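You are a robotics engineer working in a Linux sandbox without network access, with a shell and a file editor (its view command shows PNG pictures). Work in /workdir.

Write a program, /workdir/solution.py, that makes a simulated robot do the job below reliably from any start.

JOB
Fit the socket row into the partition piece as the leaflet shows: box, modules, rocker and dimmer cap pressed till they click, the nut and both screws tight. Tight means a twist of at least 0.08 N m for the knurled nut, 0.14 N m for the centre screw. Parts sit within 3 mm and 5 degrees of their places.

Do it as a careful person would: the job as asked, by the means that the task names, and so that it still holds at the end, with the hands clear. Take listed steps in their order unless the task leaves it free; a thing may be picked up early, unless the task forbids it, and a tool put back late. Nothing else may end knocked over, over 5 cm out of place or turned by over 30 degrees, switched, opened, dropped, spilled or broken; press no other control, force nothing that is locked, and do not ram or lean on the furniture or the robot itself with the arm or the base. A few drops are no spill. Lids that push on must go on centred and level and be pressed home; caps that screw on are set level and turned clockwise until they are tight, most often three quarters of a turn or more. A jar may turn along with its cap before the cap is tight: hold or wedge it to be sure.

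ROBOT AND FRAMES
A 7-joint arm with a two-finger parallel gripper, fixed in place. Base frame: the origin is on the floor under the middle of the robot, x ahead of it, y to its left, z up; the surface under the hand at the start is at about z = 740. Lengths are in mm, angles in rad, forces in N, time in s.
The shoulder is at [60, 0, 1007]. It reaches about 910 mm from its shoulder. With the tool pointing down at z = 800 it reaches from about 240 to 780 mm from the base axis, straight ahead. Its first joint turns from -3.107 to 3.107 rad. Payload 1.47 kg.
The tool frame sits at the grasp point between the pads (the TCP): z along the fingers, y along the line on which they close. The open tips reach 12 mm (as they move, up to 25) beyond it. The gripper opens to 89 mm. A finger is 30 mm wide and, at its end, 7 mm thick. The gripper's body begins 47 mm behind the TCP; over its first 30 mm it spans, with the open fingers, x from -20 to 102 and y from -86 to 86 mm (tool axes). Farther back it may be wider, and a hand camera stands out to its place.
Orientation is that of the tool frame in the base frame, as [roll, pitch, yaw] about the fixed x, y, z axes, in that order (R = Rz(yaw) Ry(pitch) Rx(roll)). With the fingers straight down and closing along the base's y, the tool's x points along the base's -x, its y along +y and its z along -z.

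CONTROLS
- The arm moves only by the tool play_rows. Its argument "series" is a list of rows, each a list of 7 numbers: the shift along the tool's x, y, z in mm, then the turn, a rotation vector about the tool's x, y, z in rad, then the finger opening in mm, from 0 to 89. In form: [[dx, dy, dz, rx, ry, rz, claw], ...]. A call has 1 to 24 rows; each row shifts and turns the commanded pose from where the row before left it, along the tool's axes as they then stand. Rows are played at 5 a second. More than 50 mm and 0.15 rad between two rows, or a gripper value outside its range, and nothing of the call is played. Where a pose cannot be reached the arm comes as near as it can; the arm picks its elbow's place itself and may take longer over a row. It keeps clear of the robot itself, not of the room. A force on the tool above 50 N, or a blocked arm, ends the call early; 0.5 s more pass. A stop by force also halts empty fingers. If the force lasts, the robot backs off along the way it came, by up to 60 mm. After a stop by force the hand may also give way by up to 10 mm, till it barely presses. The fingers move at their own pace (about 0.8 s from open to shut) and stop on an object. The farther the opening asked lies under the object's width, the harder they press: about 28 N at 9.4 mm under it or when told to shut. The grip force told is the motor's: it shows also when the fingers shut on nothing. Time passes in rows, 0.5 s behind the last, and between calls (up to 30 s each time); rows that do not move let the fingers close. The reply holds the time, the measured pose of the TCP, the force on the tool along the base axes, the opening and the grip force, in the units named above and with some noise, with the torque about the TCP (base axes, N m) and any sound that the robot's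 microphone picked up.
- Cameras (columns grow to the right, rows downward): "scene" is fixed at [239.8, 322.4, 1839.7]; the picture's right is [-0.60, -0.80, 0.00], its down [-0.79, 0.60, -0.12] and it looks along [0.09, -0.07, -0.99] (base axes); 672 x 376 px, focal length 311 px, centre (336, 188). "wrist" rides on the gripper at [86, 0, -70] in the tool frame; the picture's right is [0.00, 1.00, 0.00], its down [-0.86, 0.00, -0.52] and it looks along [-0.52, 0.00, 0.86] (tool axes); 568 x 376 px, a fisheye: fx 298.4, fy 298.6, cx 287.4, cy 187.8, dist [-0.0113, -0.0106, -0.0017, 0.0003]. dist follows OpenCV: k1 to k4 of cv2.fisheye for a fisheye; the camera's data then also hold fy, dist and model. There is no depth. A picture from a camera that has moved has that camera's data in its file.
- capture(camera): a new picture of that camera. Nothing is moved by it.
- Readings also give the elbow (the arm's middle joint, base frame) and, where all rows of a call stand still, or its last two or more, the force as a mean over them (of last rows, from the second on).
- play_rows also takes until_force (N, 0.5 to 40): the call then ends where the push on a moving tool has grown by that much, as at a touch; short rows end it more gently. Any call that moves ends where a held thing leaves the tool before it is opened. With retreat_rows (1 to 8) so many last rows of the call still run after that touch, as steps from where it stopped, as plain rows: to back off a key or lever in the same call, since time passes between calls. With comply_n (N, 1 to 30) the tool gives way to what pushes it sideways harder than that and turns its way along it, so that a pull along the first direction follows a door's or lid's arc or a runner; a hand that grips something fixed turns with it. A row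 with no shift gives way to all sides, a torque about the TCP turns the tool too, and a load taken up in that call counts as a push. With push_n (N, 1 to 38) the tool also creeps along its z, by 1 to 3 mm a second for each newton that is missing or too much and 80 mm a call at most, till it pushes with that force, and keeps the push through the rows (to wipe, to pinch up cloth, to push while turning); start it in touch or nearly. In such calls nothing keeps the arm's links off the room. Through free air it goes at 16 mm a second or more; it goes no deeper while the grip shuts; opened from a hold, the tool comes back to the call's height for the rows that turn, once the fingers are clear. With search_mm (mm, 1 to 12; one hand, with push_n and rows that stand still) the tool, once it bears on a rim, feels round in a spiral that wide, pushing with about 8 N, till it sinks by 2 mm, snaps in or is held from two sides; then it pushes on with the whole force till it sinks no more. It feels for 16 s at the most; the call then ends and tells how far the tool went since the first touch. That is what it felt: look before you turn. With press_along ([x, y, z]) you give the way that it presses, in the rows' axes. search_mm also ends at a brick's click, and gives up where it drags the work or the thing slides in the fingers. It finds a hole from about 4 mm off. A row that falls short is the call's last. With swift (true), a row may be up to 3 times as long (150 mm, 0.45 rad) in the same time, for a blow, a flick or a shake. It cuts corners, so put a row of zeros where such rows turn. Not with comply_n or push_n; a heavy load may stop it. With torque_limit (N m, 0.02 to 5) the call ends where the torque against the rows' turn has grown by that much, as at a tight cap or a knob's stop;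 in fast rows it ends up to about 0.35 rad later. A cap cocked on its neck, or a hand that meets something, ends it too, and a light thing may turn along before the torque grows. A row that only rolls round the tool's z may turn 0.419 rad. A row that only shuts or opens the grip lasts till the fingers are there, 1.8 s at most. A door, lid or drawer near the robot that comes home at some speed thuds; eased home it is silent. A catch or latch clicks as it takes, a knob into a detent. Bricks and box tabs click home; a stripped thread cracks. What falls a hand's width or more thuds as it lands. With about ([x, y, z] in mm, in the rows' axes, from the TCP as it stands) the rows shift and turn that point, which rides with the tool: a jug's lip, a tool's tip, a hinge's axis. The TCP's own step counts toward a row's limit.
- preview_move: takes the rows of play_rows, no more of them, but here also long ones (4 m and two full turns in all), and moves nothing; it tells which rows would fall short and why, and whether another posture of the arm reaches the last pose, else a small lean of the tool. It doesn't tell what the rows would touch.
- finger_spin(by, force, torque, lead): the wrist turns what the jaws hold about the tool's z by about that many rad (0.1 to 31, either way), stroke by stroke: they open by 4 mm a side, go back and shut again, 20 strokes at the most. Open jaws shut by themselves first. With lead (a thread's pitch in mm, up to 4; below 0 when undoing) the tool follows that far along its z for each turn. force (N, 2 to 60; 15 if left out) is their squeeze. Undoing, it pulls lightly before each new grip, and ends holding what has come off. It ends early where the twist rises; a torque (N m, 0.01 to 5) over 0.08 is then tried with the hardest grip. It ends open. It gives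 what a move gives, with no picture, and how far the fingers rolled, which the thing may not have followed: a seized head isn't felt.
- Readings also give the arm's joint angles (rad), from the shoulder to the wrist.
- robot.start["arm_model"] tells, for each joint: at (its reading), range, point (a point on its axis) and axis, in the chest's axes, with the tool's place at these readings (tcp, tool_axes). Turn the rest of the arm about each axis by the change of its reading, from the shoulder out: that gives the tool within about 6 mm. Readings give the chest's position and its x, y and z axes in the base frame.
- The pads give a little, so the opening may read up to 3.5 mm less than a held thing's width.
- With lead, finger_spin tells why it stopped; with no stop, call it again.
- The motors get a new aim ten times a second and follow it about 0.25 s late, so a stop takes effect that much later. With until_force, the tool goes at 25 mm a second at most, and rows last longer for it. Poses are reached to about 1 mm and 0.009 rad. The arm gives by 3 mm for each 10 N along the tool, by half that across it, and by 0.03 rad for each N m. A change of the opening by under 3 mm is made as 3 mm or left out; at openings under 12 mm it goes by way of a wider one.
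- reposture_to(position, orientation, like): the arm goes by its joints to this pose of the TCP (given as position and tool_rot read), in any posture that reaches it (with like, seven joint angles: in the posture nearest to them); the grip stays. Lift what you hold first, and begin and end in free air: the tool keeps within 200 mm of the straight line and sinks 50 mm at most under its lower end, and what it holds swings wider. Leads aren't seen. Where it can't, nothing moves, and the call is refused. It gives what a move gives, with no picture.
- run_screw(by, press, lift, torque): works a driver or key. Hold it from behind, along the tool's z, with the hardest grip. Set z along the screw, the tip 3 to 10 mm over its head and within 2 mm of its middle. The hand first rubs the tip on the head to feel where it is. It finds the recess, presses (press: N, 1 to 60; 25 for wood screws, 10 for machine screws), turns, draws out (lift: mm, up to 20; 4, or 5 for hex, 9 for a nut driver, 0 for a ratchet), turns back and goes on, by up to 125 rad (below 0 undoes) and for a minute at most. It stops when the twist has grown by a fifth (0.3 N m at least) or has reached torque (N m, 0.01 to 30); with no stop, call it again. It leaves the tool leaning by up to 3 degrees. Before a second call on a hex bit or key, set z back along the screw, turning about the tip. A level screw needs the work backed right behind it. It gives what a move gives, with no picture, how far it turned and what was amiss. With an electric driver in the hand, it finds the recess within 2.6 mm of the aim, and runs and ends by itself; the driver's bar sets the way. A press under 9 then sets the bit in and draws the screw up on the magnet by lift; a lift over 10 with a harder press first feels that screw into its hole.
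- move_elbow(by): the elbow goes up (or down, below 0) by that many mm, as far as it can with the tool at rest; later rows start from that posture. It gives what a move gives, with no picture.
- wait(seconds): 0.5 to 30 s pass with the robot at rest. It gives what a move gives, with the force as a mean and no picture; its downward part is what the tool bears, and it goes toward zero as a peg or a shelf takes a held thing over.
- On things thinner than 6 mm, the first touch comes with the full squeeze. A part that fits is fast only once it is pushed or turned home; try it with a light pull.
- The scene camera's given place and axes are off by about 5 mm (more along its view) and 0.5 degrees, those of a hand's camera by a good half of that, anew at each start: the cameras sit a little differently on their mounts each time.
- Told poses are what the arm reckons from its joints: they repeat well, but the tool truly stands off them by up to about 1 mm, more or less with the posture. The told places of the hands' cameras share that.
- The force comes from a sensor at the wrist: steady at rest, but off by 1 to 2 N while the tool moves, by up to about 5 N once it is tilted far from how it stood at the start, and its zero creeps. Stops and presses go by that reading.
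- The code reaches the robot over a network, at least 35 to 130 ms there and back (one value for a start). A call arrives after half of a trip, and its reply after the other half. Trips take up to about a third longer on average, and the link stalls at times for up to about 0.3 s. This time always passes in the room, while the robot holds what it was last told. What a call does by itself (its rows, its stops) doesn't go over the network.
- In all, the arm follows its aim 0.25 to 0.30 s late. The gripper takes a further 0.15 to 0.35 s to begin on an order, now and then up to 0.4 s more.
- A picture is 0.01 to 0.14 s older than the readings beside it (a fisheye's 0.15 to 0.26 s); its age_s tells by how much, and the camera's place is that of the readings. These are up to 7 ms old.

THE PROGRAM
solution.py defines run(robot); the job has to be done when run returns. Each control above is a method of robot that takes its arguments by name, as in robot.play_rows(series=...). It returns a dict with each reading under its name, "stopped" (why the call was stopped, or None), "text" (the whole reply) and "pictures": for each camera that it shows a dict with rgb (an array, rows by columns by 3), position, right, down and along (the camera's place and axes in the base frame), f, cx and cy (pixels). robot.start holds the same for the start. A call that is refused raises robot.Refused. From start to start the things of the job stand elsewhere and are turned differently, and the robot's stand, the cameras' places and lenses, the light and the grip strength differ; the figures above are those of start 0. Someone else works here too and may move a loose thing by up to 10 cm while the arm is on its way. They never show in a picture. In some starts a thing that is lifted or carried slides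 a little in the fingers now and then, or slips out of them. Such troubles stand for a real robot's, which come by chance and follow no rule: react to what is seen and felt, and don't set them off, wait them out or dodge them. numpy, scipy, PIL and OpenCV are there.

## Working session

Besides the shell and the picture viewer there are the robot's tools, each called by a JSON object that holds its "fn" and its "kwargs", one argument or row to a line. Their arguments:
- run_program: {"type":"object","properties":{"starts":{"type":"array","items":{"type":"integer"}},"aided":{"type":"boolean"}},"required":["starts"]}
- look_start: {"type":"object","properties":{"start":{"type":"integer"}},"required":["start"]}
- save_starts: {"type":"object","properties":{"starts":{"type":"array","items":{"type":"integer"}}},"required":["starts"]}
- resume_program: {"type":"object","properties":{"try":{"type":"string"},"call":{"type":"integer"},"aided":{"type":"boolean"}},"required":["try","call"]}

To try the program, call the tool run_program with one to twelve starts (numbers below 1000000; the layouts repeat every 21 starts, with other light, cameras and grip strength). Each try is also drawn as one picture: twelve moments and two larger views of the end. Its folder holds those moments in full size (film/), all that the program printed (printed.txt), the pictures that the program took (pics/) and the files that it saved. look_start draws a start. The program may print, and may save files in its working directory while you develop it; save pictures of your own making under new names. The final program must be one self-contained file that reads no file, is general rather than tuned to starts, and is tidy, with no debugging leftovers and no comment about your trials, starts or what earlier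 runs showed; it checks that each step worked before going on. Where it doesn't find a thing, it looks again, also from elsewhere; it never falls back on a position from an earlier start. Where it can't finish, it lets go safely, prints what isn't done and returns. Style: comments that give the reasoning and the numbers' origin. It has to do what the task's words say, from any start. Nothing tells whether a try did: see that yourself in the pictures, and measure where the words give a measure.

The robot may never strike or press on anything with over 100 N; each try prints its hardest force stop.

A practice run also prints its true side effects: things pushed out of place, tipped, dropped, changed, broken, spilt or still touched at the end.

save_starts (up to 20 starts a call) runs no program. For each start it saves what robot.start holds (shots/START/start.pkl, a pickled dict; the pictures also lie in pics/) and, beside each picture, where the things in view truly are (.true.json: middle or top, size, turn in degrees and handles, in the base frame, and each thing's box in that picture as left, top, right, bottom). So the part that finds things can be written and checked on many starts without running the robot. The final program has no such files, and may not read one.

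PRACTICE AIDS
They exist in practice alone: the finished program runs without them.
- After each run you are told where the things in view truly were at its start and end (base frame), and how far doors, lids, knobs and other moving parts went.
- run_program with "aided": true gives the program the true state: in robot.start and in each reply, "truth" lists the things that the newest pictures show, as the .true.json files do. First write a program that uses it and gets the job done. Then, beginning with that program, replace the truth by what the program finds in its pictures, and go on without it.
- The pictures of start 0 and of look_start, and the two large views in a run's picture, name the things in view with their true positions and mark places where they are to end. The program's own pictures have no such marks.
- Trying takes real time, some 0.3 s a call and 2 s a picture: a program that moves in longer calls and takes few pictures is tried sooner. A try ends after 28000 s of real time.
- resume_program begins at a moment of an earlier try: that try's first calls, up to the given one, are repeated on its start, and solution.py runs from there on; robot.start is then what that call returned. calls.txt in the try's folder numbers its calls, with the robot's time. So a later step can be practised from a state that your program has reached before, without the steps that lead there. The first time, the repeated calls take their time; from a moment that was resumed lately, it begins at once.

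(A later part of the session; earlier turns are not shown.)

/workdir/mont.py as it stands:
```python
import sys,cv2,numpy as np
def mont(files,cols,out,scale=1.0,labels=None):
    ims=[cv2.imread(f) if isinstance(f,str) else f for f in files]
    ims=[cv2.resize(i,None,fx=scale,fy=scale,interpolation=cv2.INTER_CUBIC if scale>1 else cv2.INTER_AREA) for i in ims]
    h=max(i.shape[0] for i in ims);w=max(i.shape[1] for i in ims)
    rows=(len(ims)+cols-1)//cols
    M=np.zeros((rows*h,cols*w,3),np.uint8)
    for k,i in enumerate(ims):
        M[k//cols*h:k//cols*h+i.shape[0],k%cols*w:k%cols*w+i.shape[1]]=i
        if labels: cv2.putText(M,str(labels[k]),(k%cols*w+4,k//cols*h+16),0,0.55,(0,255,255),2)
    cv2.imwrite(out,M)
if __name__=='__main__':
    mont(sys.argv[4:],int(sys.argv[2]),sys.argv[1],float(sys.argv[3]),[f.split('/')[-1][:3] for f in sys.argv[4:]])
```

```bash
cd /workdir && cat src/h_job.py src/z_run.py dev/t7.py dev/t6.py dev/trace.py dev/aid.py
```

```text
# ---------------------------------------------------------------- the job

class Seat:
    """Where a part ends: place in the row and height of its foot over the bench. Coming down it
    can first touch at entry over that; under inside it is past every rim and can be pressed."""

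    def __init__(self, x, z, entry, inside, clicks=False):
        self.pose, self.entry, self.inside, self.clicks = pose((x, 0, z)), entry, inside, clicks


SEATS = {
    "box": Seat(0, 18, 47, 12, True),
    "power module": Seat(PLACES[0], 38, 30, 2.6, True), "data module": Seat(PLACES[1], 38, 30, 2.6, True),
    "switch module": Seat(PLACES[2], 38, 30, 2.6, True), "dimmer module": Seat(PLACES[3], 38, 30, 2.6, True),
    "frame": Seat(0, 63, 37, 1.7),
    "socket cover": Seat(PLACES[0], 70, 8, 2), "data cover": Seat(PLACES[1], 70, 8, 2),
    "rocker": Seat(PLACES[2], 70, 10, 2.5, True), "dimmer cover": Seat(PLACES[3], 70, 30, 2),
    "nut": Seat(PLACES[3], 79, 21, 12), "cap": Seat(PLACES[3], 80, 20, 10, True)}

FLOOR = 70 + COVER_FLOOR          # where a screw enters its cover, over the bench
STANDING = FLOOR + 7.6            # the top of a screw that stands on its thread


class Job(Hand):

    def __init__(self, robot):
        super().__init__(robot)
        self.rest = 0.                       # the upward force told in free air, just over a seat
        self.tight = set()

    def where(self):
        """The held part's pose in the partition's frame."""
        return inv(self.at["partition"]) @ self.arm.pose @ self.in_hand

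    def easiest(self, targets, *rises):
        """Of poses for the held part, the one with room for the arm and its joints far from their ends."""
        solids = self.solids()

        def merit(target):
            T = self.at["partition"] @ target @ inv(self.in_hand)
            if not self.reachable(T, *rises):
                return -np.inf
            q = self.chain.solve(T)
            return min(0, clearance(self.links(q), solids) - 10) - abs(q[6]) - abs(q[3] - 1.8)

        return max(targets, key=merit)

    def line_up(self, target, rise):
        """Hover over a target and give the held part's pose for it. Part and partition are
        measured in one picture, so the errors of arm and camera drop out."""
        partition = self.at["partition"]
        self.travel(raised(partition @ target @ inv(self.in_hand), rise))
        view = self.snap()
        if not self.still_held(view):
            raise Trouble(f"the {self.held} has shifted in the fingers")
        fit = Fit(SHAPES["partition"], partition, [view], np.array([1, 1, 0.05, 0.001, 0.001, 0.005]), 4.,
                  self.blockers(view, "partition"))
        return (fit.pose if fit.good() else partition) @ target

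    def lower(self, T, entry, inside, reach=4):
        """Bring the tool down toward T, feeling round wherever the part lands on a rim."""
        arm = self.arm
        arm.line(raised(T, entry + 4), until_force=8)
        self.rest = arm.force[2]
        for _ in range(3):
            arm.line(raised(T, -3), step=2, until_force=5)
            landed = arm.pose[2, 3] - T[2, 3]
            say('landed', landed, self.where()[:3, 3])
            if landed < inside:
                return True
            arm.push(10, 2, self.rest, search_mm=reach)
            found = arm.pose[2, 3] - T[2, 3]
            say('searched', found, self.where()[:3, 3])
            arm.relax(self.rest)
            if found < inside:
                return True
            if landed - found > 1.5:
                T = pose((*(arm.pose - T)[:2, 3], 0)) @ T
            arm.lift(3)
            arm.line(raised(T, found + 3), step=3, until_force=5)
        return False

    def raise_grip(self, name, place):
        """Fingers that reach down to a cover's foot keep it out of the frame. Turned by 10
        degrees it rests on the frame by its corners, and there it is gripped anew, higher up."""
        arm = self.arm
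        rise = HIGH_GRIP[name] - apply(inv(self.in_hand), (0, 0, tip(arm.width)))[2]
        if rise < 1:
            return
        if not self.lower(place @ flat(0, 0, 0, 10 * DEG) @ inv(self.in_hand), SEATS[name].entry, FRAME_TOP - LEDGE + 2):
            raise Trouble(f"the {name} does not come down on the frame")
        lying = arm.pose @ self.in_hand
        arm.grip(arm.width + 8)
        arm.lift(rise)
        arm.grip(0)
        self.in_hand = inv(arm.pose) @ lying
        arm.lift(5)
        arm.line(raised(place @ inv(self.in_hand), FRAME_TOP - LEDGE + 5))
        self.still_held(self.snap())

    def drop_in(self, name, place):
        """Fingers round a module's plate get no deeper than the board; it falls the last 12 mm
        between the box's walls."""
        arm, T = self.arm, place @ inv(self.in_hand)
        arm.line(raised(T, 40), until_force=8)
        self.rest = arm.force[2]
        depth = max(1.5, self.level + BOARD + 1 - lowest(T @ fingers(arm.width)))
        arm.line(raised(T, depth), step=3, until_force=5, still=1)
        say('landed', arm.pose[2, 3] - T[2, 3], self.where()[:3, 3])
        self.let_go(2)
        self.at[name] = place

    def set_in(self, name):
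        """Fetch a part and lower it into its seat. Gives the pose that it is to have."""
        seat = SEATS[name]
        self.fetch(name)
        turns = range(0, 360, 15 if name in ("nut", "cap") else 180)
        target = self.easiest([seat.pose @ flat(0, 0, 0, turn * DEG) for turn in turns], -3, seat.entry + 45)
        for _ in range(3):
            place = self.line_up(target, seat.entry + 45)
            if "module" in name and self.gripped > BLOCK + 10:
                self.drop_in(name, place)
                return place
            if name in HIGH_GRIP:
                self.raise_grip(name, place)
            T = place @ inv(self.in_hand)
            if self.lower(T, min(seat.entry, self.arm.pose[2, 3] - T[2, 3] - 4), seat.inside) and self.still_held(self.snap()):
                off = (self.arm.pose @ self.in_hand - place)[:3, 3]
                if off[2] < seat.inside + 0.5 and norm(off[:2]) < 3.5:
                    return place
            self.arm.line(raised(T, seat.entry + 45), step=10)
        raise Trouble(f"the {name} does not go into its place")

    def press_home(self, name):
        """Press on a part's top with the fingertips, unless it stands too high to be in its
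        guides. On the dimmer module they stand apart, to both sides of the spindle."""
        arm, opening, part = self.arm, 20 * (name == "dimmer module"), self.at[name]
        top = RIM - 3 if name == "box" else BLOCK_TOP if opening else shape_of(name).height
        T = flat(*part[:2, 3], part[2, 3] + top + tip(opening), yaw_of(arm.aim)) @ DOWN
        arm.line(raised(T, 25), step=10)
        if name == "box":
            # Across the divider, which would else get between the fingers.
            T = T @ flat(0, 0, 0, -np.sign(arm.joints[6]) * np.pi / 2)
            arm.line(raised(T, 25))
        arm.grip(opening)
        arm.line(raised(T, -8), step=2, until_force=5)
        say('touched', arm.pose[2, 3] - T[2, 3])
        if arm.pose[2, 3] < T[2, 3] + SEATS[name].inside + 2:
            arm.press(self.rest)

    def leave(self, name, place):
        """Rise from a fitted part and see that it stays, within the task's 3 mm and 5 degrees."""
        arm = self.arm
        arm.lift(HOVER)
        arm.grip(89)
        view = self.snap()
        fit = Fit(shape_of(name), place, [view], np.array([1, 1, 1, 0.01, 0.01, 0.02]), 5., self.blockers(view, name))
        off = inv(place) @ fit.pose
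        say(name, 'off its place', off[:3, 3], turn_of(off) / DEG, fit.share)
        if not fit.good(0.4):
            self.lose(name)
            raise Trouble(f"the {name} is not seen in its place")
        self.at[name] = fit.pose
        if norm(off[:3, 3]) > 3 or norm(turn_of(off)) > 5 * DEG:
            raise Trouble(f"the {name} sits askew")
        if SEATS[name].clicks and not arm.snapped:
            raise Trouble(f"the {name} does not click")
        self.at[name], arm.heard = place, ""
        self.fitted.add(name)

    def fit_part(self, name):
        arm, place, clicks = self.arm, self.set_in(name), SEATS[name].clicks
        if self.held:
            if clicks:
                arm.press(self.rest)
            self.let_go(3)
        # It may have been let fall, or have slid in the fingers before it clicked.
        if clicks and not arm.snapped:
            self.at[name] = place
            self.press_home(name)
        self.leave(name, place)

    def fit_nut(self, name):
        arm, place = self.arm, self.set_in(name)
        for count in range(6):
            stopped = arm.call("finger_spin", by=20, force=15, torque=0.14, lead=1.)
            arm.resync()
            say('spun', self.where()[:3, 3])
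            if stopped:
                break
            if count == 0:
                # The nut is on its thread now; the open fingers rise so as not to end on the cover.
                arm.opening = arm.width
                arm.lift(2)
        self.let_go(3)
        if not (stopped and "torque asked for" in stopped):
            raise Trouble("the nut does not get tight")
        self.leave(name, place)

    def peck(self, T):
        """Find a screw's hole by straight pecks on a widening spiral. Dragged sideways the
        screw would tilt in the pads, and a tilted screw jams in its thread."""
        arm, centre, height, through = self.arm, T, 10., False
        arm.line(raised(T, height + 2), until_force=8)
        for count in range(45):
            radius = 0.7 if through else 0.4 * np.sqrt(count)
            aim = pose((radius * np.cos(2.4 * count), radius * np.sin(2.4 * count), 0)) @ centre
            arm.play([raised(arm.aim, 1.5)] * 2 + [raised(aim, height + 1.5)], still=1)
            arm.line(raised(aim, -2), step=1, until_force=3)
            height = arm.pose[2, 3] - T[2, 3]
            say('pecked', height, self.where()[:3, 3], arm.reply["moment"])
            if height < 1.7:
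                return
            # Under the cover's 3 mm floor comes the module's hole; the cover slides to meet it.
            if height < 5 and not through:
                centre = pose((*(arm.pose - T)[:2, 3], 0)) @ T
            through = height < 5
        raise Trouble("the screw does not go into its hole")

    def stand_screw(self, name, x):
        """The hand is pitched nearly level so that the screw hangs upright. Pointing along the
        row, the fingers pass over the data cover's blocks and can set it 6 mm deep."""
        arm = self.arm
        self.fetch(name)
        seat = self.at["partition"] @ pose((x, 0, FLOOR - 6)) @ inv(SCREW_TIP)
        self.travel(raised(seat @ inv(self.in_hand), 55))
        self.peck(seat @ inv(self.in_hand))
        self.let_go(3)
        arm.lift(50)
        head = apply(self.at["partition"], (x, 0, STANDING - 1))
        view = self.look(head, 230)
        # The log of green / blue is about 1 on the brass head and under 0.2 on either cover.
        if view:
            _, green, blue = np.median(view.sample(view.project(head + circle(5.5, 0)[:, :3])[None])[0], 0) + 12
            say('standing', np.log(green / blue))
            if np.log(green / blue) < 0.4:
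                self.lose(name)
                raise Trouble(f"the {name} does not stand in its hole")
        self.fitted.add(name)

    def drive_screw(self, x):
        arm = self.arm
        target = self.easiest([flat(x, 0, STANDING - BIT, turn * DEG) for turn in range(0, 360, 30)], -10, 30)
        T = self.line_up(target, 30) @ inv(self.in_hand)
        # A touch on the board in front of the frame tells just how far the tip stands out.
        board = pose(self.at["partition"][:3, :3] @ (0, -57, BOARD - STANDING)) @ T
        arm.line(raised(board, 30 + STANDING - BOARD))
        arm.line(raised(board, 5), step=5, until_force=4)
        arm.line(raised(board, -8), step=1, until_force=3)
        T = raised(T, arm.pose[2, 3] - board[2, 3])
        say('board touch', arm.pose[2, 3] - board[2, 3])
        arm.lift(15 + STANDING - BOARD)
        arm.line(raised(T, 15))
        for aside in [(0, 0)] + [(r * np.cos(a), r * np.sin(a)) for r in (2, 3.6) for a in np.arange(6) * np.pi / 3 + r]:
            aim = pose((*aside, 0)) @ T
            arm.line(raised(aim, 5), step=5, until_force=4, still=1)
            # The arm's aim is coarse in angle, which counts at the end of the long driver.
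            aim = pose((*((aim - arm.pose) @ self.in_hand)[:2, 3], 0)) @ aim
            rest = arm.force[2]
            arm.line(raised(aim, -6), step=1, until_force=3)
            touch = arm.pose[2, 3] - T[2, 3]
            say('bit touch', aside, self.where()[:3, 3], touch)
            # In the recess the tip stands 2.5 mm under the head's top, beside the head over 5 mm.
            if -4.5 < touch < -1.1:
                arm.heard = ""
                for _ in range(5):
                    arm.push(13, 8, rest)
                    if "click" in arm.heard:
                        break
                twist = arm.reply["moment"][2]
                say('driven', twist, self.where()[:3, 3], 'click' in arm.heard)
                arm.relax(rest)
                self.unwind()
                if twist > 0.25:
                    arm.lift(30, step=3, until_force=8)
                    return
            arm.lift(8, step=3)
        raise Trouble("the bit finds no recess")

    def unwind(self):
        """The clutch leaves the bit wedged in the screw; the hand gives way to the twist."""
        arm = self.arm
        for _ in range(3):
            twist = arm.reply["moment"][2]
            if abs(twist) < 0.1:
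                break
            axis = (arm.aim @ self.in_hand)[:3, 3]
            arm.line(pose(axis, (0, 0, 0.09 * twist)) @ pose(-axis) @ arm.aim, still=2)

    def tighten_screws(self):
        self.take("driver")
        # The block is loose, so the driver goes back to where it has just stood.
        stood = self.arm.pose @ self.in_hand
        self.at["tool block"] = flat(*stood[:2, 3], self.level, yaw_of(stood))
        for name, x in zip(SCREWS, PLACES[1::-1]):
            if name not in self.tight:
                self.drive_screw(x)
                self.tight.add(name)
        self.put_driver_back()

    def clear_opening(self):
        """What lies under the opening would be shut in by the box. One part may be in the way of another."""
        for name in sorted((*PARTS, *SCREWS), key=lambda name: -shape_of(name).height) * 2:
            if name in self.at and self.in_opening(name):
                self.attempt(lambda: (self.take(name), self.set_down()), tries=2)
        self.account_for("box")
        if any(self.in_opening(name) for name in (*PARTS, *SCREWS) if name in self.at):
            raise Trouble("a part lies under the opening")

    def attempt(self, step, *arguments, tries=4):
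        """Try a step till it works. Gives None then, else the last trouble."""
        for _ in range(tries):
            try:
                step(*arguments)
                return None
            except Trouble as error:
                trouble = error
                say('TROUBLE', trouble); print('TROUBLE', trouble); save(self, 'trouble%d' % _N[0])
            for _ in range(3):
                try:
                    self.recover()
                    break
                except Trouble as error:
                    say('TROUBLE in recover', error); print('TROUBLE in recover', error)
            else:
                break
        return trouble

    def steps(self):
        """The leaflet's steps in its order."""
        def fit(*names):
            return [(f"the {name}", self.fit_nut if name == "nut" else self.fit_part, name) for name in names]

        return [("finding the parts", self.explore), ("clearing the opening", self.clear_opening),
                *fit("box", "power module", "data module", "switch module", "dimmer module", "frame",
                     "socket cover", "data cover"),
                ("the data cover's screw", self.stand_screw, SCREWS[0], PLACES[1]),
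                ("the socket cover's screw", self.stand_screw, SCREWS[1], PLACES[0]),
                ("tightening the screws", self.tighten_screws), *fit("rocker", "dimmer cover", "nut", "cap")]


def run(robot):
    job = Job(robot)
    steps = job.steps()
    for index, (_, *step) in enumerate(steps):
        trouble = job.attempt(*step)
        if trouble:
            print(f"Stopped: {trouble}. Not done: {', '.join(what for what, *_ in steps[index:])}.")
            return
    print("The socket row is fitted.")
def go(b,first=None,last=None):
    steps=b.steps()
    if first: steps=steps[[s[0] for s in steps].index(first)+1:]
    for what,step,*a in steps:
        t=b.attempt(step,*a)
        if t: print('FAILED',what,t); return
        save(b,what)
        if what==last: return
    print('ALL DONE')
def run(robot):
  try: go(Job(robot))
  finally: dump()
def run(robot):
  try:
    b=restore(Job,robot,'033_start31','nut')
    b.fit_part('cap'); save(b,'cap')
  finally: dump()
import pickle as _pk, re as _re, os as _os
np.set_printoptions(precision=2, suppress=True, linewidth=200)
_LOG = open('trace.txt', 'w') if _os.path.basename(_os.getcwd()) not in ('dev', 'workdir', 'src') else open(_os.devnull, 'w')
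_N = [0]
_VIEWS = []
_DRAW = [True]
def say(*a):
    print(*a, file=_LOG, flush=True)
def _short(t):
    t=t.replace('the force on the tool changed by as much as was asked; the commanded pose now lies on the row\'s line, as far along as the tool got','FORCE')
    return _re.sub(r'mean force: \[.*?\]','',t)[:400]
def trace(arm, control, arguments):
    _N[0] += 1
    r = arm.reply
    extra = [l for l in r['text'].split('\n') if not _re.match(r'(time_s|position|tool_rot|contact_force|moment|width|grasp_force|joint|elbow|chest)', l)]
    opt = {k: v for k, v in arguments.items() if k not in ('series','position','like','orientation')}
    say('  #%d' % _N[0], control if control != 'play_rows' else 'rows%d' % len(arguments['series']), opt or '', 't', r['time_s'], r['position'], 'F', r['contact_force'], 'w', r['width'], r['grasp_force'], 'j3 %.2f' % r['joint angles'][2], _short(' | '.join(extra)))
_FITS = [0]
def trace_fit(fit, shape, views, seen):
    if not _DRAW[0] or len(views) > 1 or __import__("sys")._getframe(2).f_code.co_name=="check_round": return
    _FITS[0] += 1
    v = views[0]; shown, pixels, normal, found = seen[0]
    im = cv2.resize(v.data['rgb'][..., ::-1], None, fx=2, fy=2, interpolation=cv2.INTER_CUBIC)
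    P = v.project(apply(fit.pose, shape.edges[shown, :3]))
    for q, p, n, f in zip(P, pixels, normal, found):
        ok = f and abs((q - p) @ n) < 0.8
        cv2.circle(im, tuple(int(k) for k in (q + .5) * 2), 1, (0, 255, 0) if ok else (255, 0, 255), -1)
    name = [k for k, s in SHAPES.items() if s is shape]
    cv2.imwrite('fit%03d_%s.jpg' % (_FITS[0], name[0].replace(' ', '_') if name else 'x'), im)
    say('   fit', _FITS[0], name, fit.pose[:3, 3], turn_of(fit.pose) / DEG, 'share %.2f n %d miss %.2f' % (fit.share, fit.count, fit.miss))
def keep(view, tag, truth=None):
    _N[0] += 1
    _VIEWS.append(dict(pic=view.data, tool=view.tool, opening=getattr(view, 'opening', 0), camera=view.camera, tag=tag, call=_N[0], truth=truth))
    say('  #%d' % _N[0], 'capture', len(_VIEWS) - 1, tag)
def dump(**more):
    _pk.dump(dict(views=_VIEWS, **more), open('views.pkl', 'wb'))
NAMES={'cavity box':'box','four-way frame':'frame','switch rocker':'rocker','knurled nut':'nut','dimmer cap':'cap','electric cross screwdriver':'driver','socket row leaflet':'leaflet','tool block':'tool block'}
def aided_world(b):
    import sys,pickle,glob
    T0={t['name']:t['centre'] for t in b.robot.start['truth']}
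    def miss(i):
        L={t['name']:t['centre'] for t in pickle.load(open('/workdir/dev/truth.pkl','rb'))[i]}
        return np.median([norm(np.array(L[n])-T0[n]) for n in T0 if n in L])
    layout=min(range(20),key=miss); say('layout',layout)
    f=[x for x in glob.glob('/workdir/runs/0*_start%d/log.pkl'%layout) if x.split('/')[3][:3] in('009','010','011')][0]
    L=pickle.load(open(f,'rb')); x=pickle.load(open('/workdir/dev/part.pkl','rb'))[layout]
    b.at['partition']=flat(x[0],x[1],740,x[3]/100); S=[]
    for e in L['log']:
        for t in e['truth']:
            n=NAMES.get(t['name'],t['name'])
            if n=='centre screw':
                if not any(np.allclose(t['centre'],u['centre'],atol=3) for u in S): S.append(t)
            elif n in SHAPES:
                b.at[n]=flat(*t['centre'][:2],740,t['yaw']*DEG)
                if n=='leaflet': b.at[n]=b.at[n]@pose((0,-96,0))
    for n in('driver','tool block'): b.at[n]=b.at['partition']@pose((-440,100,0))
    for i,t in enumerate(S): b.at['screw %d'%(i+1)]=flat(*t['centre'][:2],740,t['yaw']*DEG+np.pi)@pose((4.5,0,0))
def save(b,tag):
    d={k:v for k,v in b.__dict__.items() if k not in('robot','arm','chain')}
    _pk.dump((d,b.chain.__dict__,b.arm.aim,b.arm.opening,_N[0]),open('state_%s.pkl'%tag.replace(' ','_'),'wb')); say('== saved',tag,'at call',_N[0])
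def restore(cls,robot,run,tag):
    import glob
    d,ch,aim,opening,n=_pk.load(open(glob.glob('/workdir/runs/%s*/state_%s.pkl'%(run,tag.replace(' ','_')))[0],'rb'))
    b=cls.__new__(cls); b.__dict__.update(d); b.robot=robot; b.chain=Chain.__new__(Chain); b.chain.__dict__.update(ch)
    a=b.arm=Arm.__new__(Arm); a.robot,a.chain,a.reply,a.heard,a.aim,a.opening,a.slipped=robot,b.chain,robot.start,'',aim,opening,False; _N[0]=n
    return b
```

```bash
cd /workdir; cat dev/why.sh dev/lib.py dev/ed.py dev/lastv.py; ls runs/045_start43; for s in 42 43 44 45 46 47 48 49 50 51 52 53; do echo "== $s"; cat runs/045_start$s/printed.txt | cut -c1-160 | head -20; done
```

```text
#!/bin/bash
# why.sh run pattern nlines
for f in /workdir/runs/$1*/trace.txt; do grep -v -E "^   (fit|squared)" $f | sed -e 's/ j3 [-0-9.]*//; s/stops so far: [0-9]*, the hardest at [0-9]* N//; s/; the commanded pose is now the measured one//; s/.press_along.: \[[^]]*\]//' | grep -m${4:-2} -B${3:-5} -E "$2" | cut -c1-150 | sed "1s|^|== $(basename $(dirname $f))\n|"; done
import sys,glob,pickle,os
os.chdir('/workdir')
for _f in sorted(glob.glob('/workdir/src/[a-y]_*.py'))+['/workdir/dev/trace.py']: exec(compile(open(_f).read(),_f,'exec'))
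_DRAW[0]=False
sys.path.insert(0,'/workdir')
from mont import mont
def load(run):
    D=pickle.load(open(glob.glob('/workdir/runs/%s*/views.pkl'%run)[0],'rb'))
    out=[]
    for e in D['views']:
        v=View(e['pic'],e['tool'],e['opening']); v.camera=e['camera']; v.tag=e['tag']; v.truth=e['truth']; v.opening=e['opening']; v.call=e['call']; out.append(v)
    return out,D
def sub(f,a,b):
    f='/workdir/src/'+f if '/' not in f else f
    s=open(f).read(); assert s.count(a)==1,(f,a[:60],s.count(a)); open(f,'w').write(s.replace(a,b))
def between_(f,a,b,new):
    """replace from the start of a up to (not including) b; b None = end of file"""
    f='/workdir/src/'+f if '/' not in f else f
    s=open(f).read(); assert s.count(a)==1,(f,a,s.count(a)); i=s.index(a); j=s.index(b,i+1) if b else len(s); open(f,'w').write(s[:i]+new+s[j:])
from lib import *
# lastv.py out run:index ...   montage of saved views
ims=[];lab=[]
for a in sys.argv[1:]:
    run,idx=a.split(':'); V,D=load(run)
    for i in idx.split(','): ims.append(V[int(i)].data['rgb'][...,::-1].copy()); lab.append(run+':'+i)
mont(ims,2 if len(ims)<=4 else 3,'v/a.png',1.0,lab)
calls.txt
film
film.png
fit001_partition.jpg
fit002_cap.jpg
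fit003_cap.jpg
fit004_cap.jpg
fit005_box.jpg
fit006_box.jpg
fit007_box.jpg
fit008_partition.jpg
fit009_box.jpg
fit010_box.jpg
fit011_power_module.jpg
fit012_power_module.jpg
fit013_power_module.jpg
fit014_power_module.jpg
fit015_power_module.jpg
fit016_power_module.jpg
fit017_power_module.jpg
fit018_power_module.jpg
fit019_power_module.jpg
fit020_partition.jpg
fit021_power_module.jpg
fit022_data_module.jpg
fit023_data_module.jpg
fit024_data_module.jpg
fit025_data_module.jpg
fit026_data_module.jpg
fit027_data_module.jpg
fit028_data_module.jpg
fit029_partition.jpg
fit030_data_module.jpg
fit031_switch_module.jpg
fit032_switch_module.jpg
fit033_switch_module.jpg
fit034_switch_module.jpg
fit035_switch_module.jpg
fit036_switch_module.jpg
pics
printed.txt
solution.py
state_clearing_the_opening.pkl
state_finding_the_parts.pkl
state_the_box.pkl
state_the_data_module.pkl
state_the_power_module.pkl
state_trouble205.pkl
state_trouble293.pkl
state_trouble367.pkl
state_trouble441.pkl
trace.txt
views.pkl
== 42
TROUBLE a thing slipped out of the fingers
TROUBLE the bit finds no recess
ALL DONE
== 43
TROUBLE a thing slipped out of the fingers
TROUBLE the switch module is not found
TROUBLE the switch module is not found
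TROUBLE the switch module is not found
FAILED the switch module the switch module is not found
== 44
TROUBLE the power module does not go into its place
TROUBLE a thing slipped out of the fingers
TROUBLE the dimmer cover is not found
TROUBLE the dimmer cover is not found
TROUBLE the dimmer cover is not found
FAILED the dimmer cover the dimmer cover is not found
== 45
TROUBLE a thing slipped out of the fingers
TROUBLE the box is not found
TROUBLE the box is not found
TROUBLE the box is not found
FAILED the box the box is not found
== 46
ALL DONE
== 47
TROUBLE a thing slipped out of the fingers
TROUBLE the cap is not found
TROUBLE the cap is not found
TROUBLE the cap is not found
FAILED the cap the cap is not found
== 48
TROUBLE the dimmer cover slipped out of the fingers
TROUBLE the dimmer cover is not found
TROUBLE the dimmer cover is not found
TROUBLE the dimmer cover is not found
FAILED the dimmer cover the dimmer cover is not found
== 49
TROUBLE there is no room to grip the nut
TROUBLE there is no room to grip the nut
TROUBLE there is no room to grip the nut
TROUBLE there is no room to grip the nut
TROUBLE a part lies under the opening
TROUBLE there is no room to grip the nut
TROUBLE there is no room to grip the nut
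TROUBLE there is no room to grip the nut
TROUBLE there is no room to grip the nut
TROUBLE a part lies under the opening
TROUBLE there is no room to grip the nut
TROUBLE there is no room to grip the nut
TROUBLE there is no room to grip the nut
TROUBLE there is no room to grip the nut
TROUBLE a part lies under the opening
TROUBLE there is no room to grip the nut
TROUBLE there is no room to grip the nut
TROUBLE there is no room to grip the nut
TROUBLE there is no room to grip the nut
TROUBLE a part lies under the opening
== 50
TROUBLE a thing slipped out of the fingers
TROUBLE the power module is not found
TROUBLE the power module is not found
TROUBLE the power module is not found
FAILED the power module the power module is not found
== 51
ALL DONE
== 52
TROUBLE the bit finds no recess
ALL DONE
== 53
TROUBLE a thing slipped out of the fingers
TROUBLE a thing slipped out of the fingers
TROUBLE the dimmer cover slipped out of the fingers
TROUBLE the dimmer cover is not found
TROUBLE the dimmer cover is not found
TROUBLE the dimmer cover is not found
FAILED the dimmer cover the dimmer cover is not found
```

```bash
cd /workdir && dev/why.sh 045 "TROUBLE.*slipped" 7 3 | cut -c1-170
```

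```text
== 045_start42
  #417 capture 77 None
   screw fit [782.15  72.35 739.6 ] -61.38082864687462 [np.float64(0.98), np.float64(0.801)] 1.1290294
  #418 rows3  t 640.6 [780.7, 76.1, 858.6] F [0.2, 0.3, 0.1] w 25.2 0.1 
  #419 rows1  t 641.6 [779.7, 75.5, 842.8] F [0.2, 0.1, -0.6] w 25.2 0.0 
  #420 rows13 {'until_force': 6} t 645.2 [780.3, 75.4, 768.5] F [0.4, 0.2, 0.1] w 25.2 0.0 
  #421 rows3  t 647.0 [780.5, 75.2, 769.1] F [0.5, -0.3, 1.6] w 8.1 27.9 
  #422 rows4  t 648.3 [780.5, 75.7, 820.2] F [0.4, 0.6, 0.0] w 0.0 21.7 stopped in row 3: the held thing left the tool
TROUBLE a thing slipped out of the fingers
== 045_start43
  #200 rows13 {'until_force': 6} t 317.9 [454.2, -336.5, 772.9] F [-0.3, -0.4, 0.0] w 85.6 0.1 
  #201 rows3  t 319.8 [454.2, -336.5, 773.2] F [-0.1, -0.5, 0.0] w 69.6 27.9 
  #202 rows4  t 321.2 [454.0, -336.0, 862.1] F [-0.3, -0.6, -1.1] w 69.6 28.1 
  #203 rows1  t 322.0 [454.3, -336.2, 862.0] F [-0.2, -0.6, -0.9] w 69.6 28.0 
  #204 capture 42 switch module
in hand [-0.1   0.06 32.82] [  0.13  -0.04 180.  ]
  #205 reposture_to  t 324.0 [497.9, -53.9, 886.4] F [0.1, -0.3, -0.4] w 28.0 2.6 stopped: the held thing left the tool
TROUBLE a thing slipped out of the fingers
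== 045_start44
  #651 rows1 {'until_force': 8} t 1113.3 [495.7, -115.0, 848.5] F [1.5, -2.3, 0.0] w 55.6 28.0 
  #652 rows7 {'until_force': 5} t 1115.0 [495.6, -115.5, 843.9] F [0.8, -1.9, 0.6] w 55.6 27.2 stopped in row 5: FORCE
landed 5.310904996956765 [106.22  -0.11  75.28]
  #653 rows2 {'push_n': 10, , 'search_mm': 4} t 1123.8 [492.1, -116.9, 841.8] F [-7.3, -0.8, 5.3] w 46.8 6.6  | the tool went since the first touch: [
searched 3.2109049969567423 [107.87  -3.33  73.19]
  #654 rows2  t 1124.9 [486.6, -116.7, 844.9] F [-19.5, 0.8, 12.8] w 33.2 21.8 heard: pop | 
  #655 rows2  t 1126.3 [484.8, -116.9, 847.2] F [1.1, -1.1, 0.0] w 31.2 26.9  | stopped in row 2: the held thing left the tool
TROUBLE a thing slipped out of the fingers
== 045_start45
  #92 rows13 {'until_force': 6} t 161.9 [263.1, 282.0, 784.8] F [0.1, 0.1, 0.0] w 18.0 0.2 
  #93 rows3  t 163.8 [263.1, 281.8, 784.6] F [0.5, 0.3, 0.1] w 2.0 25.1 
  #94 rows4  t 165.2 [263.3, 282.1, 876.1] F [0.2, 0.7, -1.4] w 2.0 25.0 
  #95 rows1  t 166.0 [263.2, 282.1, 875.6] F [0.1, 0.6, -1.5] w 2.0 24.3 
  #96 capture 24 box
in hand [-0.01  0.16 44.18] [  0.21  -0.22 -90.2 ]
  #97 reposture_to  t 167.9 [367.2, 362.3, 893.5] F [0.8, -0.5, -0.6] w 0.0 22.7 stopped: the held thing left the tool
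TROUBLE a thing slipped out of the fingers
== 045_start47
  #595 rows3  t 1107.4 [790.4, 254.3, 772.5] F [-0.1, 0.0, 0.0] w 35.2 27.6 
  #596 rows4  t 1108.8 [790.0, 254.8, 862.7] F [0.1, -0.3, -0.9] w 35.2 28.0 
  #597 rows1  t 1109.6 [790.2, 254.7, 863.0] F [-0.1, -0.1, -0.7] w 35.2 27.4 
  #598 capture 101 cap
in hand [-12.66   0.28  29.71] [-12.55 -21.79  59.12]
  #599 reposture_to  t 1112.3 [195.4, 376.2, 1120.3] F [-0.3, 0.1, 0.6] w 34.4 1.0 
  #600 reposture_to  t 1112.9 [195.6, 376.3, 1120.1] F [-0.1, 0.4, 0.4] w 2.9 2.4 heard: thud | stopped: the held thing left the tool
TROUBLE a thing slipped out of the fingers
== 045_start48
  #564 rows3  t 909.5 [494.7, -66.3, 838.4] F [0.6, 0.1, 1.0] w 63.4 0.0 
  #565 rows1  t 910.3 [494.1, -66.3, 842.6] F [0.5, 0.6, 1.1] w 63.4 0.0 
  #566 rows3  t 911.6 [495.1, -66.4, 848.3] F [0.1, 1.2, 7.2] w 26.4 0.1  |  | stopped in row 1: the force on the tool passed its limit at 50 N (the r
  #567 rows1  t 912.9 [493.7, -66.5, 850.3] F [0.7, -0.1, 3.0] w 5.9 27.3 
  #568 rows2  t 913.9 [493.6, -66.4, 850.4] F [0.7, -0.5, 3.6] w 5.9 27.3 
  #569 rows1  t 914.7 [493.6, -66.4, 850.4] F [0.3, -0.5, 4.1] w 5.9 26.8  | 
  #570 capture 94 dimmer cover
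TROUBLE the dimmer cover slipped out of the fingers
== 045_start50
  #147 rows13 {'until_force': 6} t 239.8 [197.2, -481.8, 772.7] F [0.8, -0.2, -0.6] w 85.7 0.0 
  #148 rows3  t 241.9 [197.1, -481.6, 772.6] F [0.6, -0.1, -0.4] w 69.5 28.2 
  #149 rows4  t 243.3 [197.6, -481.3, 861.9] F [0.8, 0.0, -1.6] w 69.5 27.6 
  #150 rows1  t 244.0 [197.7, -481.7, 861.9] F [0.6, -0.1, -1.5] w 69.5 28.4 
  #151 capture 36 power module
in hand [ 0.54  0.21 32.27] [ 0.01 -0.03  0.31]
  #152 reposture_to  t 247.3 [454.0, -245.8, 886.8] F [0.7, -0.5, -0.7] w 54.1 2.1 stopped: the held thing left the tool
TROUBLE a thing slipped out of the fingers
== 045_start53
  #179 capture 36 None
  #180 rows3  t 296.5 [591.1, 194.8, 883.4] F [-0.4, -0.2, -0.2] w 62.1 0.0 
  #181 rows1  t 297.3 [590.5, 193.8, 869.2] F [-0.3, 0.0, 0.0] w 62.1 0.0 
  #182 rows13 {'until_force': 6} t 300.8 [590.6, 194.0, 793.0] F [-0.2, -0.2, -0.1] w 62.1 0.1 
  #183 rows3  t 302.6 [590.6, 194.4, 793.4] F [-0.6, -0.5, -0.2] w 46.1 27.6 
  #184 rows4  t 304.0 [590.6, 193.9, 884.0] F [-0.7, -0.3, -0.3] w 46.1 0.1 
  #185 rows1  t 304.4 [591.0, 194.0, 883.6] F [-0.4, -0.2, -0.3] w 35.2 0.0  | heard: thud | stopped in row 1: the held thing left the tool
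TROUBLE a thing slipped out of the fingers
--
  #325 rows13 {'until_force': 6} t 513.9 [84.2, 456.7, 762.8] F [-0.2, -0.4, -0.5] w 70.7 0.1 
  #326 rows3  t 516.2 [84.1, 456.6, 762.9] F [-0.2, -0.5, -0.5] w 54.7 28.0 
  #327 rows4  t 517.6 [84.5, 456.1, 852.2] F [-0.2, -0.1, -0.2] w 54.7 27.9 
  #328 rows1  t 518.4 [84.6, 456.5, 852.0] F [-0.1, -0.1, 0.0] w 54.7 27.7 
  #329 capture 61 socket cover
in hand [-0.1   0.13 22.93] [ 0.02  0.29 -0.14]
  #330 reposture_to  t 520.1 [332.6, 425.6, 882.8] F [1.8, -2.2, 0.0] w 28.0 1.3 stopped: the held thing left the tool
TROUBLE a thing slipped out of the fingers
--
  #587 rows3  t 925.0 [502.5, 267.0, 839.0] F [-0.1, -0.3, -0.2] w 62.4 0.1 
  #588 rows1  t 925.8 [502.8, 267.5, 844.3] F [0.1, -0.1, -0.4] w 62.4 0.1 
  #589 rows3  t 928.2 [503.8, 269.1, 851.1] F [-2.3, -0.4, 10.8] w 6.1 26.7 
  #590 rows1  t 929.0 [503.8, 269.1, 851.1] F [1.9, 2.1, 1.4] w 6.1 27.3 
  #591 rows2  t 930.0 [503.8, 268.7, 851.3] F [4.1, 4.4, -7.8] w 6.1 27.1 
  #592 rows1  t 930.8 [503.8, 268.7, 851.3] F [4.0, 4.4, -7.8] w 6.1 27.5 
  #593 capture 101 dimmer cover
TROUBLE the dimmer cover slipped out of the fingers
```

```bash
cd /workdir && for s in 48 53 44 46; do echo "== $s"; grep -v -E "^   (squared)" runs/045_start$s/trace.txt | sed -e 's/ j3 [-0-9.]*//; s/stops so far: [0-9]*, the hardest at [0-9]* N//; s/; the commanded pose is now the measured one//; s/.press_along.: \[[^]]*\]//' | awk '/^grip dimmer cover/{f=1} f{print; n++} n>36{exit}' | grep -v -E "reposture|capture" | tail -n 22 | cut -c1-150; done
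```

```text
== 48
  #557 rows1  t 898.3 [615.0, 374.0, 851.4] F [0.5, 0.7, 0.5] w 55.1 27.7 
   fit 130 ['dimmer cover'] [615.07 374.08 828.24] [ -0.12  -0.   -20.56] share 1.00 n 57 miss 0.10
in hand [ 0.19  0.03 23.16] [ 0.08  0.09 90.06]
  #560 rows1  t 901.4 [494.2, -66.9, 907.9] F [0.9, 0.3, 0.7] w 55.1 28.0 
   fit 131 ['dimmer cover'] [494.36 -67.   884.73] [  0.06  -0.   -89.75] share 1.00 n 56 miss 0.11
in hand [ 0.16  0.12 23.17] [ 0.04  0.03 89.98]
   fit 132 ['partition'] [494.23  39.92 739.49] [ -0.01  -0.01 -89.9 ] share 1.00 n 94 miss 0.11
  #562 rows2 {'until_force': 8} t 903.8 [494.3, -66.5, 866.4] F [0.6, 0.5, 1.4] w 55.1 27.3 
  #563 rows19 {'until_force': 5} t 907.9 [494.7, -66.3, 838.4] F [0.6, 0.4, 1.9] w 55.1 27.6 stopped in row 18: FORCE
landed 5.717797418291752 [106.08   0.32  75.73]
  #564 rows3  t 909.5 [494.7, -66.3, 838.4] F [0.6, 0.1, 1.0] w 63.4 0.0 
  #565 rows1  t 910.3 [494.1, -66.3, 842.6] F [0.5, 0.6, 1.1] w 63.4 0.0 
  #566 rows3  t 911.6 [495.1, -66.4, 848.3] F [0.1, 1.2, 7.2] w 26.4 0.1  |  | stopped in row 1: the force on the tool passed its limit at 50 N (the r
  #567 rows1  t 912.9 [493.7, -66.5, 850.3] F [0.7, -0.1, 3.0] w 5.9 27.3 
  #568 rows2  t 913.9 [493.6, -66.4, 850.4] F [0.7, -0.5, 3.6] w 5.9 27.3 
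  #569 rows1  t 914.7 [493.6, -66.4, 850.4] F [0.3, -0.5, 4.1] w 5.9 26.8  | 
TROUBLE the dimmer cover slipped out of the fingers
== saved trouble570 at call 570
  #571 rows3  t 916.0 [493.6, -66.4, 850.4] F [0.4, -0.4, 4.0] w 5.9 27.2  | 
  #572 rows18 {'until_force': 3} t 917.0 [493.6, -66.4, 850.4] F [1.2, -0.2, 1.9] w 5.9 27.1  | stopped in row 2: FORCE
  #573 rows3  t 918.8 [493.6, -66.4, 850.4] F [0.7, 0.5, 1.0] w 18.8 0.1  | 
  #574 rows6  t 920.6 [492.8, -66.4, 930.9] F [0.4, 0.3, 1.4] w 18.8 0.1 
== 53
  #580 rows1  t 912.9 [115.2, 541.5, 852.7] F [-0.2, -0.3, -0.6] w 54.7 27.7 
   fit 121 ['dimmer cover'] [115.35 541.51 829.84] [ 0.13  0.12 30.79] share 1.00 n 56 miss 0.12
in hand [-0.02  0.15 22.86] [ 0.25  0.17 89.59]
  #583 rows1  t 917.2 [502.6, 268.2, 907.7] F [0.0, 0.0, -0.3] w 54.7 28.2 
   fit 122 ['dimmer cover'] [502.61 267.99 884.78] [  0.18  -0.02 -44.61] share 1.00 n 56 miss 0.14
in hand [-0.1   0.15 22.92] [ 0.28  0.16 89.53]
   fit 123 ['partition'] [427.19 341.97 740.09] [  0.    -0.03 -44.8 ] share 1.00 n 94 miss 0.13
  #585 rows2 {'until_force': 8} t 919.6 [502.4, 267.4, 866.5] F [0.1, -0.2, -0.6] w 54.7 28.3 
  #586 rows19 {'until_force': 5} t 923.4 [502.9, 267.9, 839.0] F [-0.2, 0.0, -0.4] w 54.7 28.0 stopped in row 16: FORCE
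landed 5.9536442312431745 [106.38  -0.55  75.98]
  #587 rows3  t 925.0 [502.5, 267.0, 839.0] F [-0.1, -0.3, -0.2] w 62.4 0.1 
  #588 rows1  t 925.8 [502.8, 267.5, 844.3] F [0.1, -0.1, -0.4] w 62.4 0.1 
  #589 rows3  t 928.2 [503.8, 269.1, 851.1] F [-2.3, -0.4, 10.8] w 6.1 26.7 
  #590 rows1  t 929.0 [503.8, 269.1, 851.1] F [1.9, 2.1, 1.4] w 6.1 27.3 
  #591 rows2  t 930.0 [503.8, 268.7, 851.3] F [4.1, 4.4, -7.8] w 6.1 27.1 
  #592 rows1  t 930.8 [503.8, 268.7, 851.3] F [4.0, 4.4, -7.8] w 6.1 27.5 
TROUBLE the dimmer cover slipped out of the fingers
== saved trouble593 at call 593
  #594 rows3  t 932.0 [503.8, 268.7, 851.3] F [4.1, 4.3, -7.7] w 6.1 27.1 
  #595 rows18 {'until_force': 3} t 933.2 [503.8, 268.7, 851.3] F [0.5, 0.4, -0.3] w 6.1 27.1 stopped in row 3: FORCE
  #596 rows3  t 935.0 [503.2, 268.1, 851.5] F [0.0, -0.4, -0.5] w 18.9 0.1 
  #597 rows6  t 936.7 [503.9, 267.7, 931.9] F [0.1, -0.1, -0.9] w 18.9 0.0 
== 44
  #637 rows1  t 1094.5 [665.9, 345.0, 853.3] F [1.6, -1.4, -0.8] w 54.7 27.6 
   fit 166 ['dimmer cover'] [665.83 345.07 829.96] [  0.04   0.15 -73.4 ] share 1.00 n 56 miss 0.06
in hand [ 0.18 -0.01 23.34] [  -0.57   -0.06 -179.91]
  #640 rows1  t 1099.1 [495.9, -116.4, 908.7] F [1.7, -1.1, -0.3] w 54.7 27.4 
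   fit 167 ['dimmer cover'] [ 495.98 -116.33  885.21] [-0.05 -0.01 89.76] share 0.98 n 56 miss 0.08
in hand [ 0.09 -0.04 23.49] [  -0.67   -0.08 -179.89]
   fit 168 ['partition'] [495.69  -9.85 740.41] [  0.02   0.01 -90.06] share 1.00 n 100 miss 0.10
  #642 rows2 {'until_force': 8} t 1101.5 [496.1, -116.1, 867.8] F [1.3, -1.2, -0.5] w 54.7 28.2 
  #643 rows19 {'until_force': 5} t 1105.5 [495.8, -117.0, 839.4] F [1.5, -1.5, 0.3] w 54.7 28.2 stopped in row 17: FORCE
landed 5.540355840454936 [107.06   0.17  75.51]
  #644 rows3  t 1107.1 [496.7, -116.6, 839.4] F [1.7, -1.0, -0.5] w 62.0 0.1 
  #645 rows1  t 1107.9 [496.6, -116.2, 843.6] F [1.5, -1.0, -0.6] w 62.0 0.2 
  #646 rows3  t 1110.0 [496.2, -116.3, 843.9] F [1.4, -1.2, -0.4] w 55.6 27.0 
  #647 rows1  t 1110.7 [495.7, -116.4, 848.7] F [1.4, -0.9, -0.7] w 55.6 27.8 
  #648 rows2  t 1111.7 [496.6, -115.6, 848.6] F [0.8, -1.7, 0.8] w 55.6 27.9 
  #649 rows1  t 1112.5 [496.4, -115.5, 848.2] F [0.5, -2.2, 0.7] w 55.6 28.1 
   fit 169 ['dimmer cover'] [ 496.27 -116.14  819.98] [ 0.06  0.25 89.16] share 0.93 n 57 miss 0.19
in hand [ 0.78  0.09 28.21] [  -0.64   -0.16 -178.99]
  #651 rows1 {'until_force': 8} t 1113.3 [495.7, -115.0, 848.5] F [1.5, -2.3, 0.0] w 55.6 28.0 
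  #652 rows7 {'until_force': 5} t 1115.0 [495.6, -115.5, 843.9] F [0.8, -1.9, 0.6] w 55.6 27.2 stopped in row 5: FORCE
landed 5.310904996956765 [106.22  -0.11  75.28]
  #653 rows2 {'push_n': 10, , 'search_mm': 4} t 1123.8 [492.1, -116.9, 841.8] F [-7.3, -0.8, 5.3] w 46.8 6.6  | the tool went since the first touch: [
== 46
  #614 rows4  t 970.9 [279.7, 606.6, 852.3] F [-0.6, 0.8, -0.5] w 54.8 27.6 
  #615 rows1  t 971.7 [279.9, 607.0, 852.7] F [-0.2, 0.7, 0.0] w 54.8 27.9 
   fit 126 ['dimmer cover'] [279.93 607.2  829.76] [ 0.11  0.08 29.12] share 0.95 n 56 miss 0.13
in hand [ 0.16  0.16 22.94] [ 0.06  0.13 90.29]
  #618 rows1  t 974.4 [573.2, 267.8, 908.0] F [-0.1, 0.8, -0.3] w 54.8 27.4 
   fit 127 ['dimmer cover'] [573.42 267.77 885.08] [ -0.09  -0.26 -45.31] share 1.00 n 56 miss 0.13
in hand [ 0.17  0.09 22.92] [ 0.06  0.15 90.4 ]
   fit 128 ['partition'] [499.21 343.78 739.98] [  0.01  -0.03 -45.28] share 0.98 n 98 miss 0.14
  #620 rows2 {'until_force': 8} t 976.9 [573.8, 268.0, 866.3] F [-0.2, 0.5, -0.4] w 54.8 27.4 
  #621 rows19 {'until_force': 5} t 981.0 [574.0, 268.0, 838.3] F [-0.6, 0.5, 0.5] w 54.8 27.2 stopped in row 18: FORCE
landed 5.350784115110059 [106.77   0.78  75.37]
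  #622 rows3  t 982.6 [574.0, 268.0, 838.3] F [-0.4, 0.3, 0.0] w 62.4 0.1 
  #623 rows1  t 983.4 [573.9, 267.9, 843.0] F [-0.3, 0.5, 0.0] w 62.4 0.1 
  #624 rows3  t 985.0 [573.9, 267.9, 843.2] F [-0.4, 0.7, 0.0] w 55.2 27.7 
  #625 rows1  t 985.8 [573.6, 267.8, 848.5] F [-0.5, 0.4, -0.4] w 55.2 27.5 
  #626 rows2  t 986.9 [573.9, 268.0, 847.6] F [-0.3, 0.5, -0.3] w 55.2 27.5 
  #627 rows1  t 987.7 [573.9, 267.9, 847.6] F [-0.3, 0.4, -0.2] w 55.2 27.8 
   fit 129 ['dimmer cover'] [573.97 267.78 819.57] [ -0.02   0.01 -45.52] share 0.96 n 56 miss 0.16
in hand [ 0.11  0.15 28.03] [ 0.18  0.23 90.5 ]
  #629 rows1 {'until_force': 8} t 988.6 [573.9, 267.9, 847.6] F [-0.4, 0.4, -0.3] w 55.2 28.1 
  #630 rows7 {'until_force': 5} t 990.9 [574.2, 268.1, 838.2] F [-0.5, 0.5, 0.3] w 55.2 27.6 stopped in row 7: FORCE
landed 0.14705029119261326 [106.92   0.88  70.17]
```

```bash
cd /workdir/dev && python3 lastv.py 045_start48:93,94 045_start53:100,101
```

```text
(no output)
```

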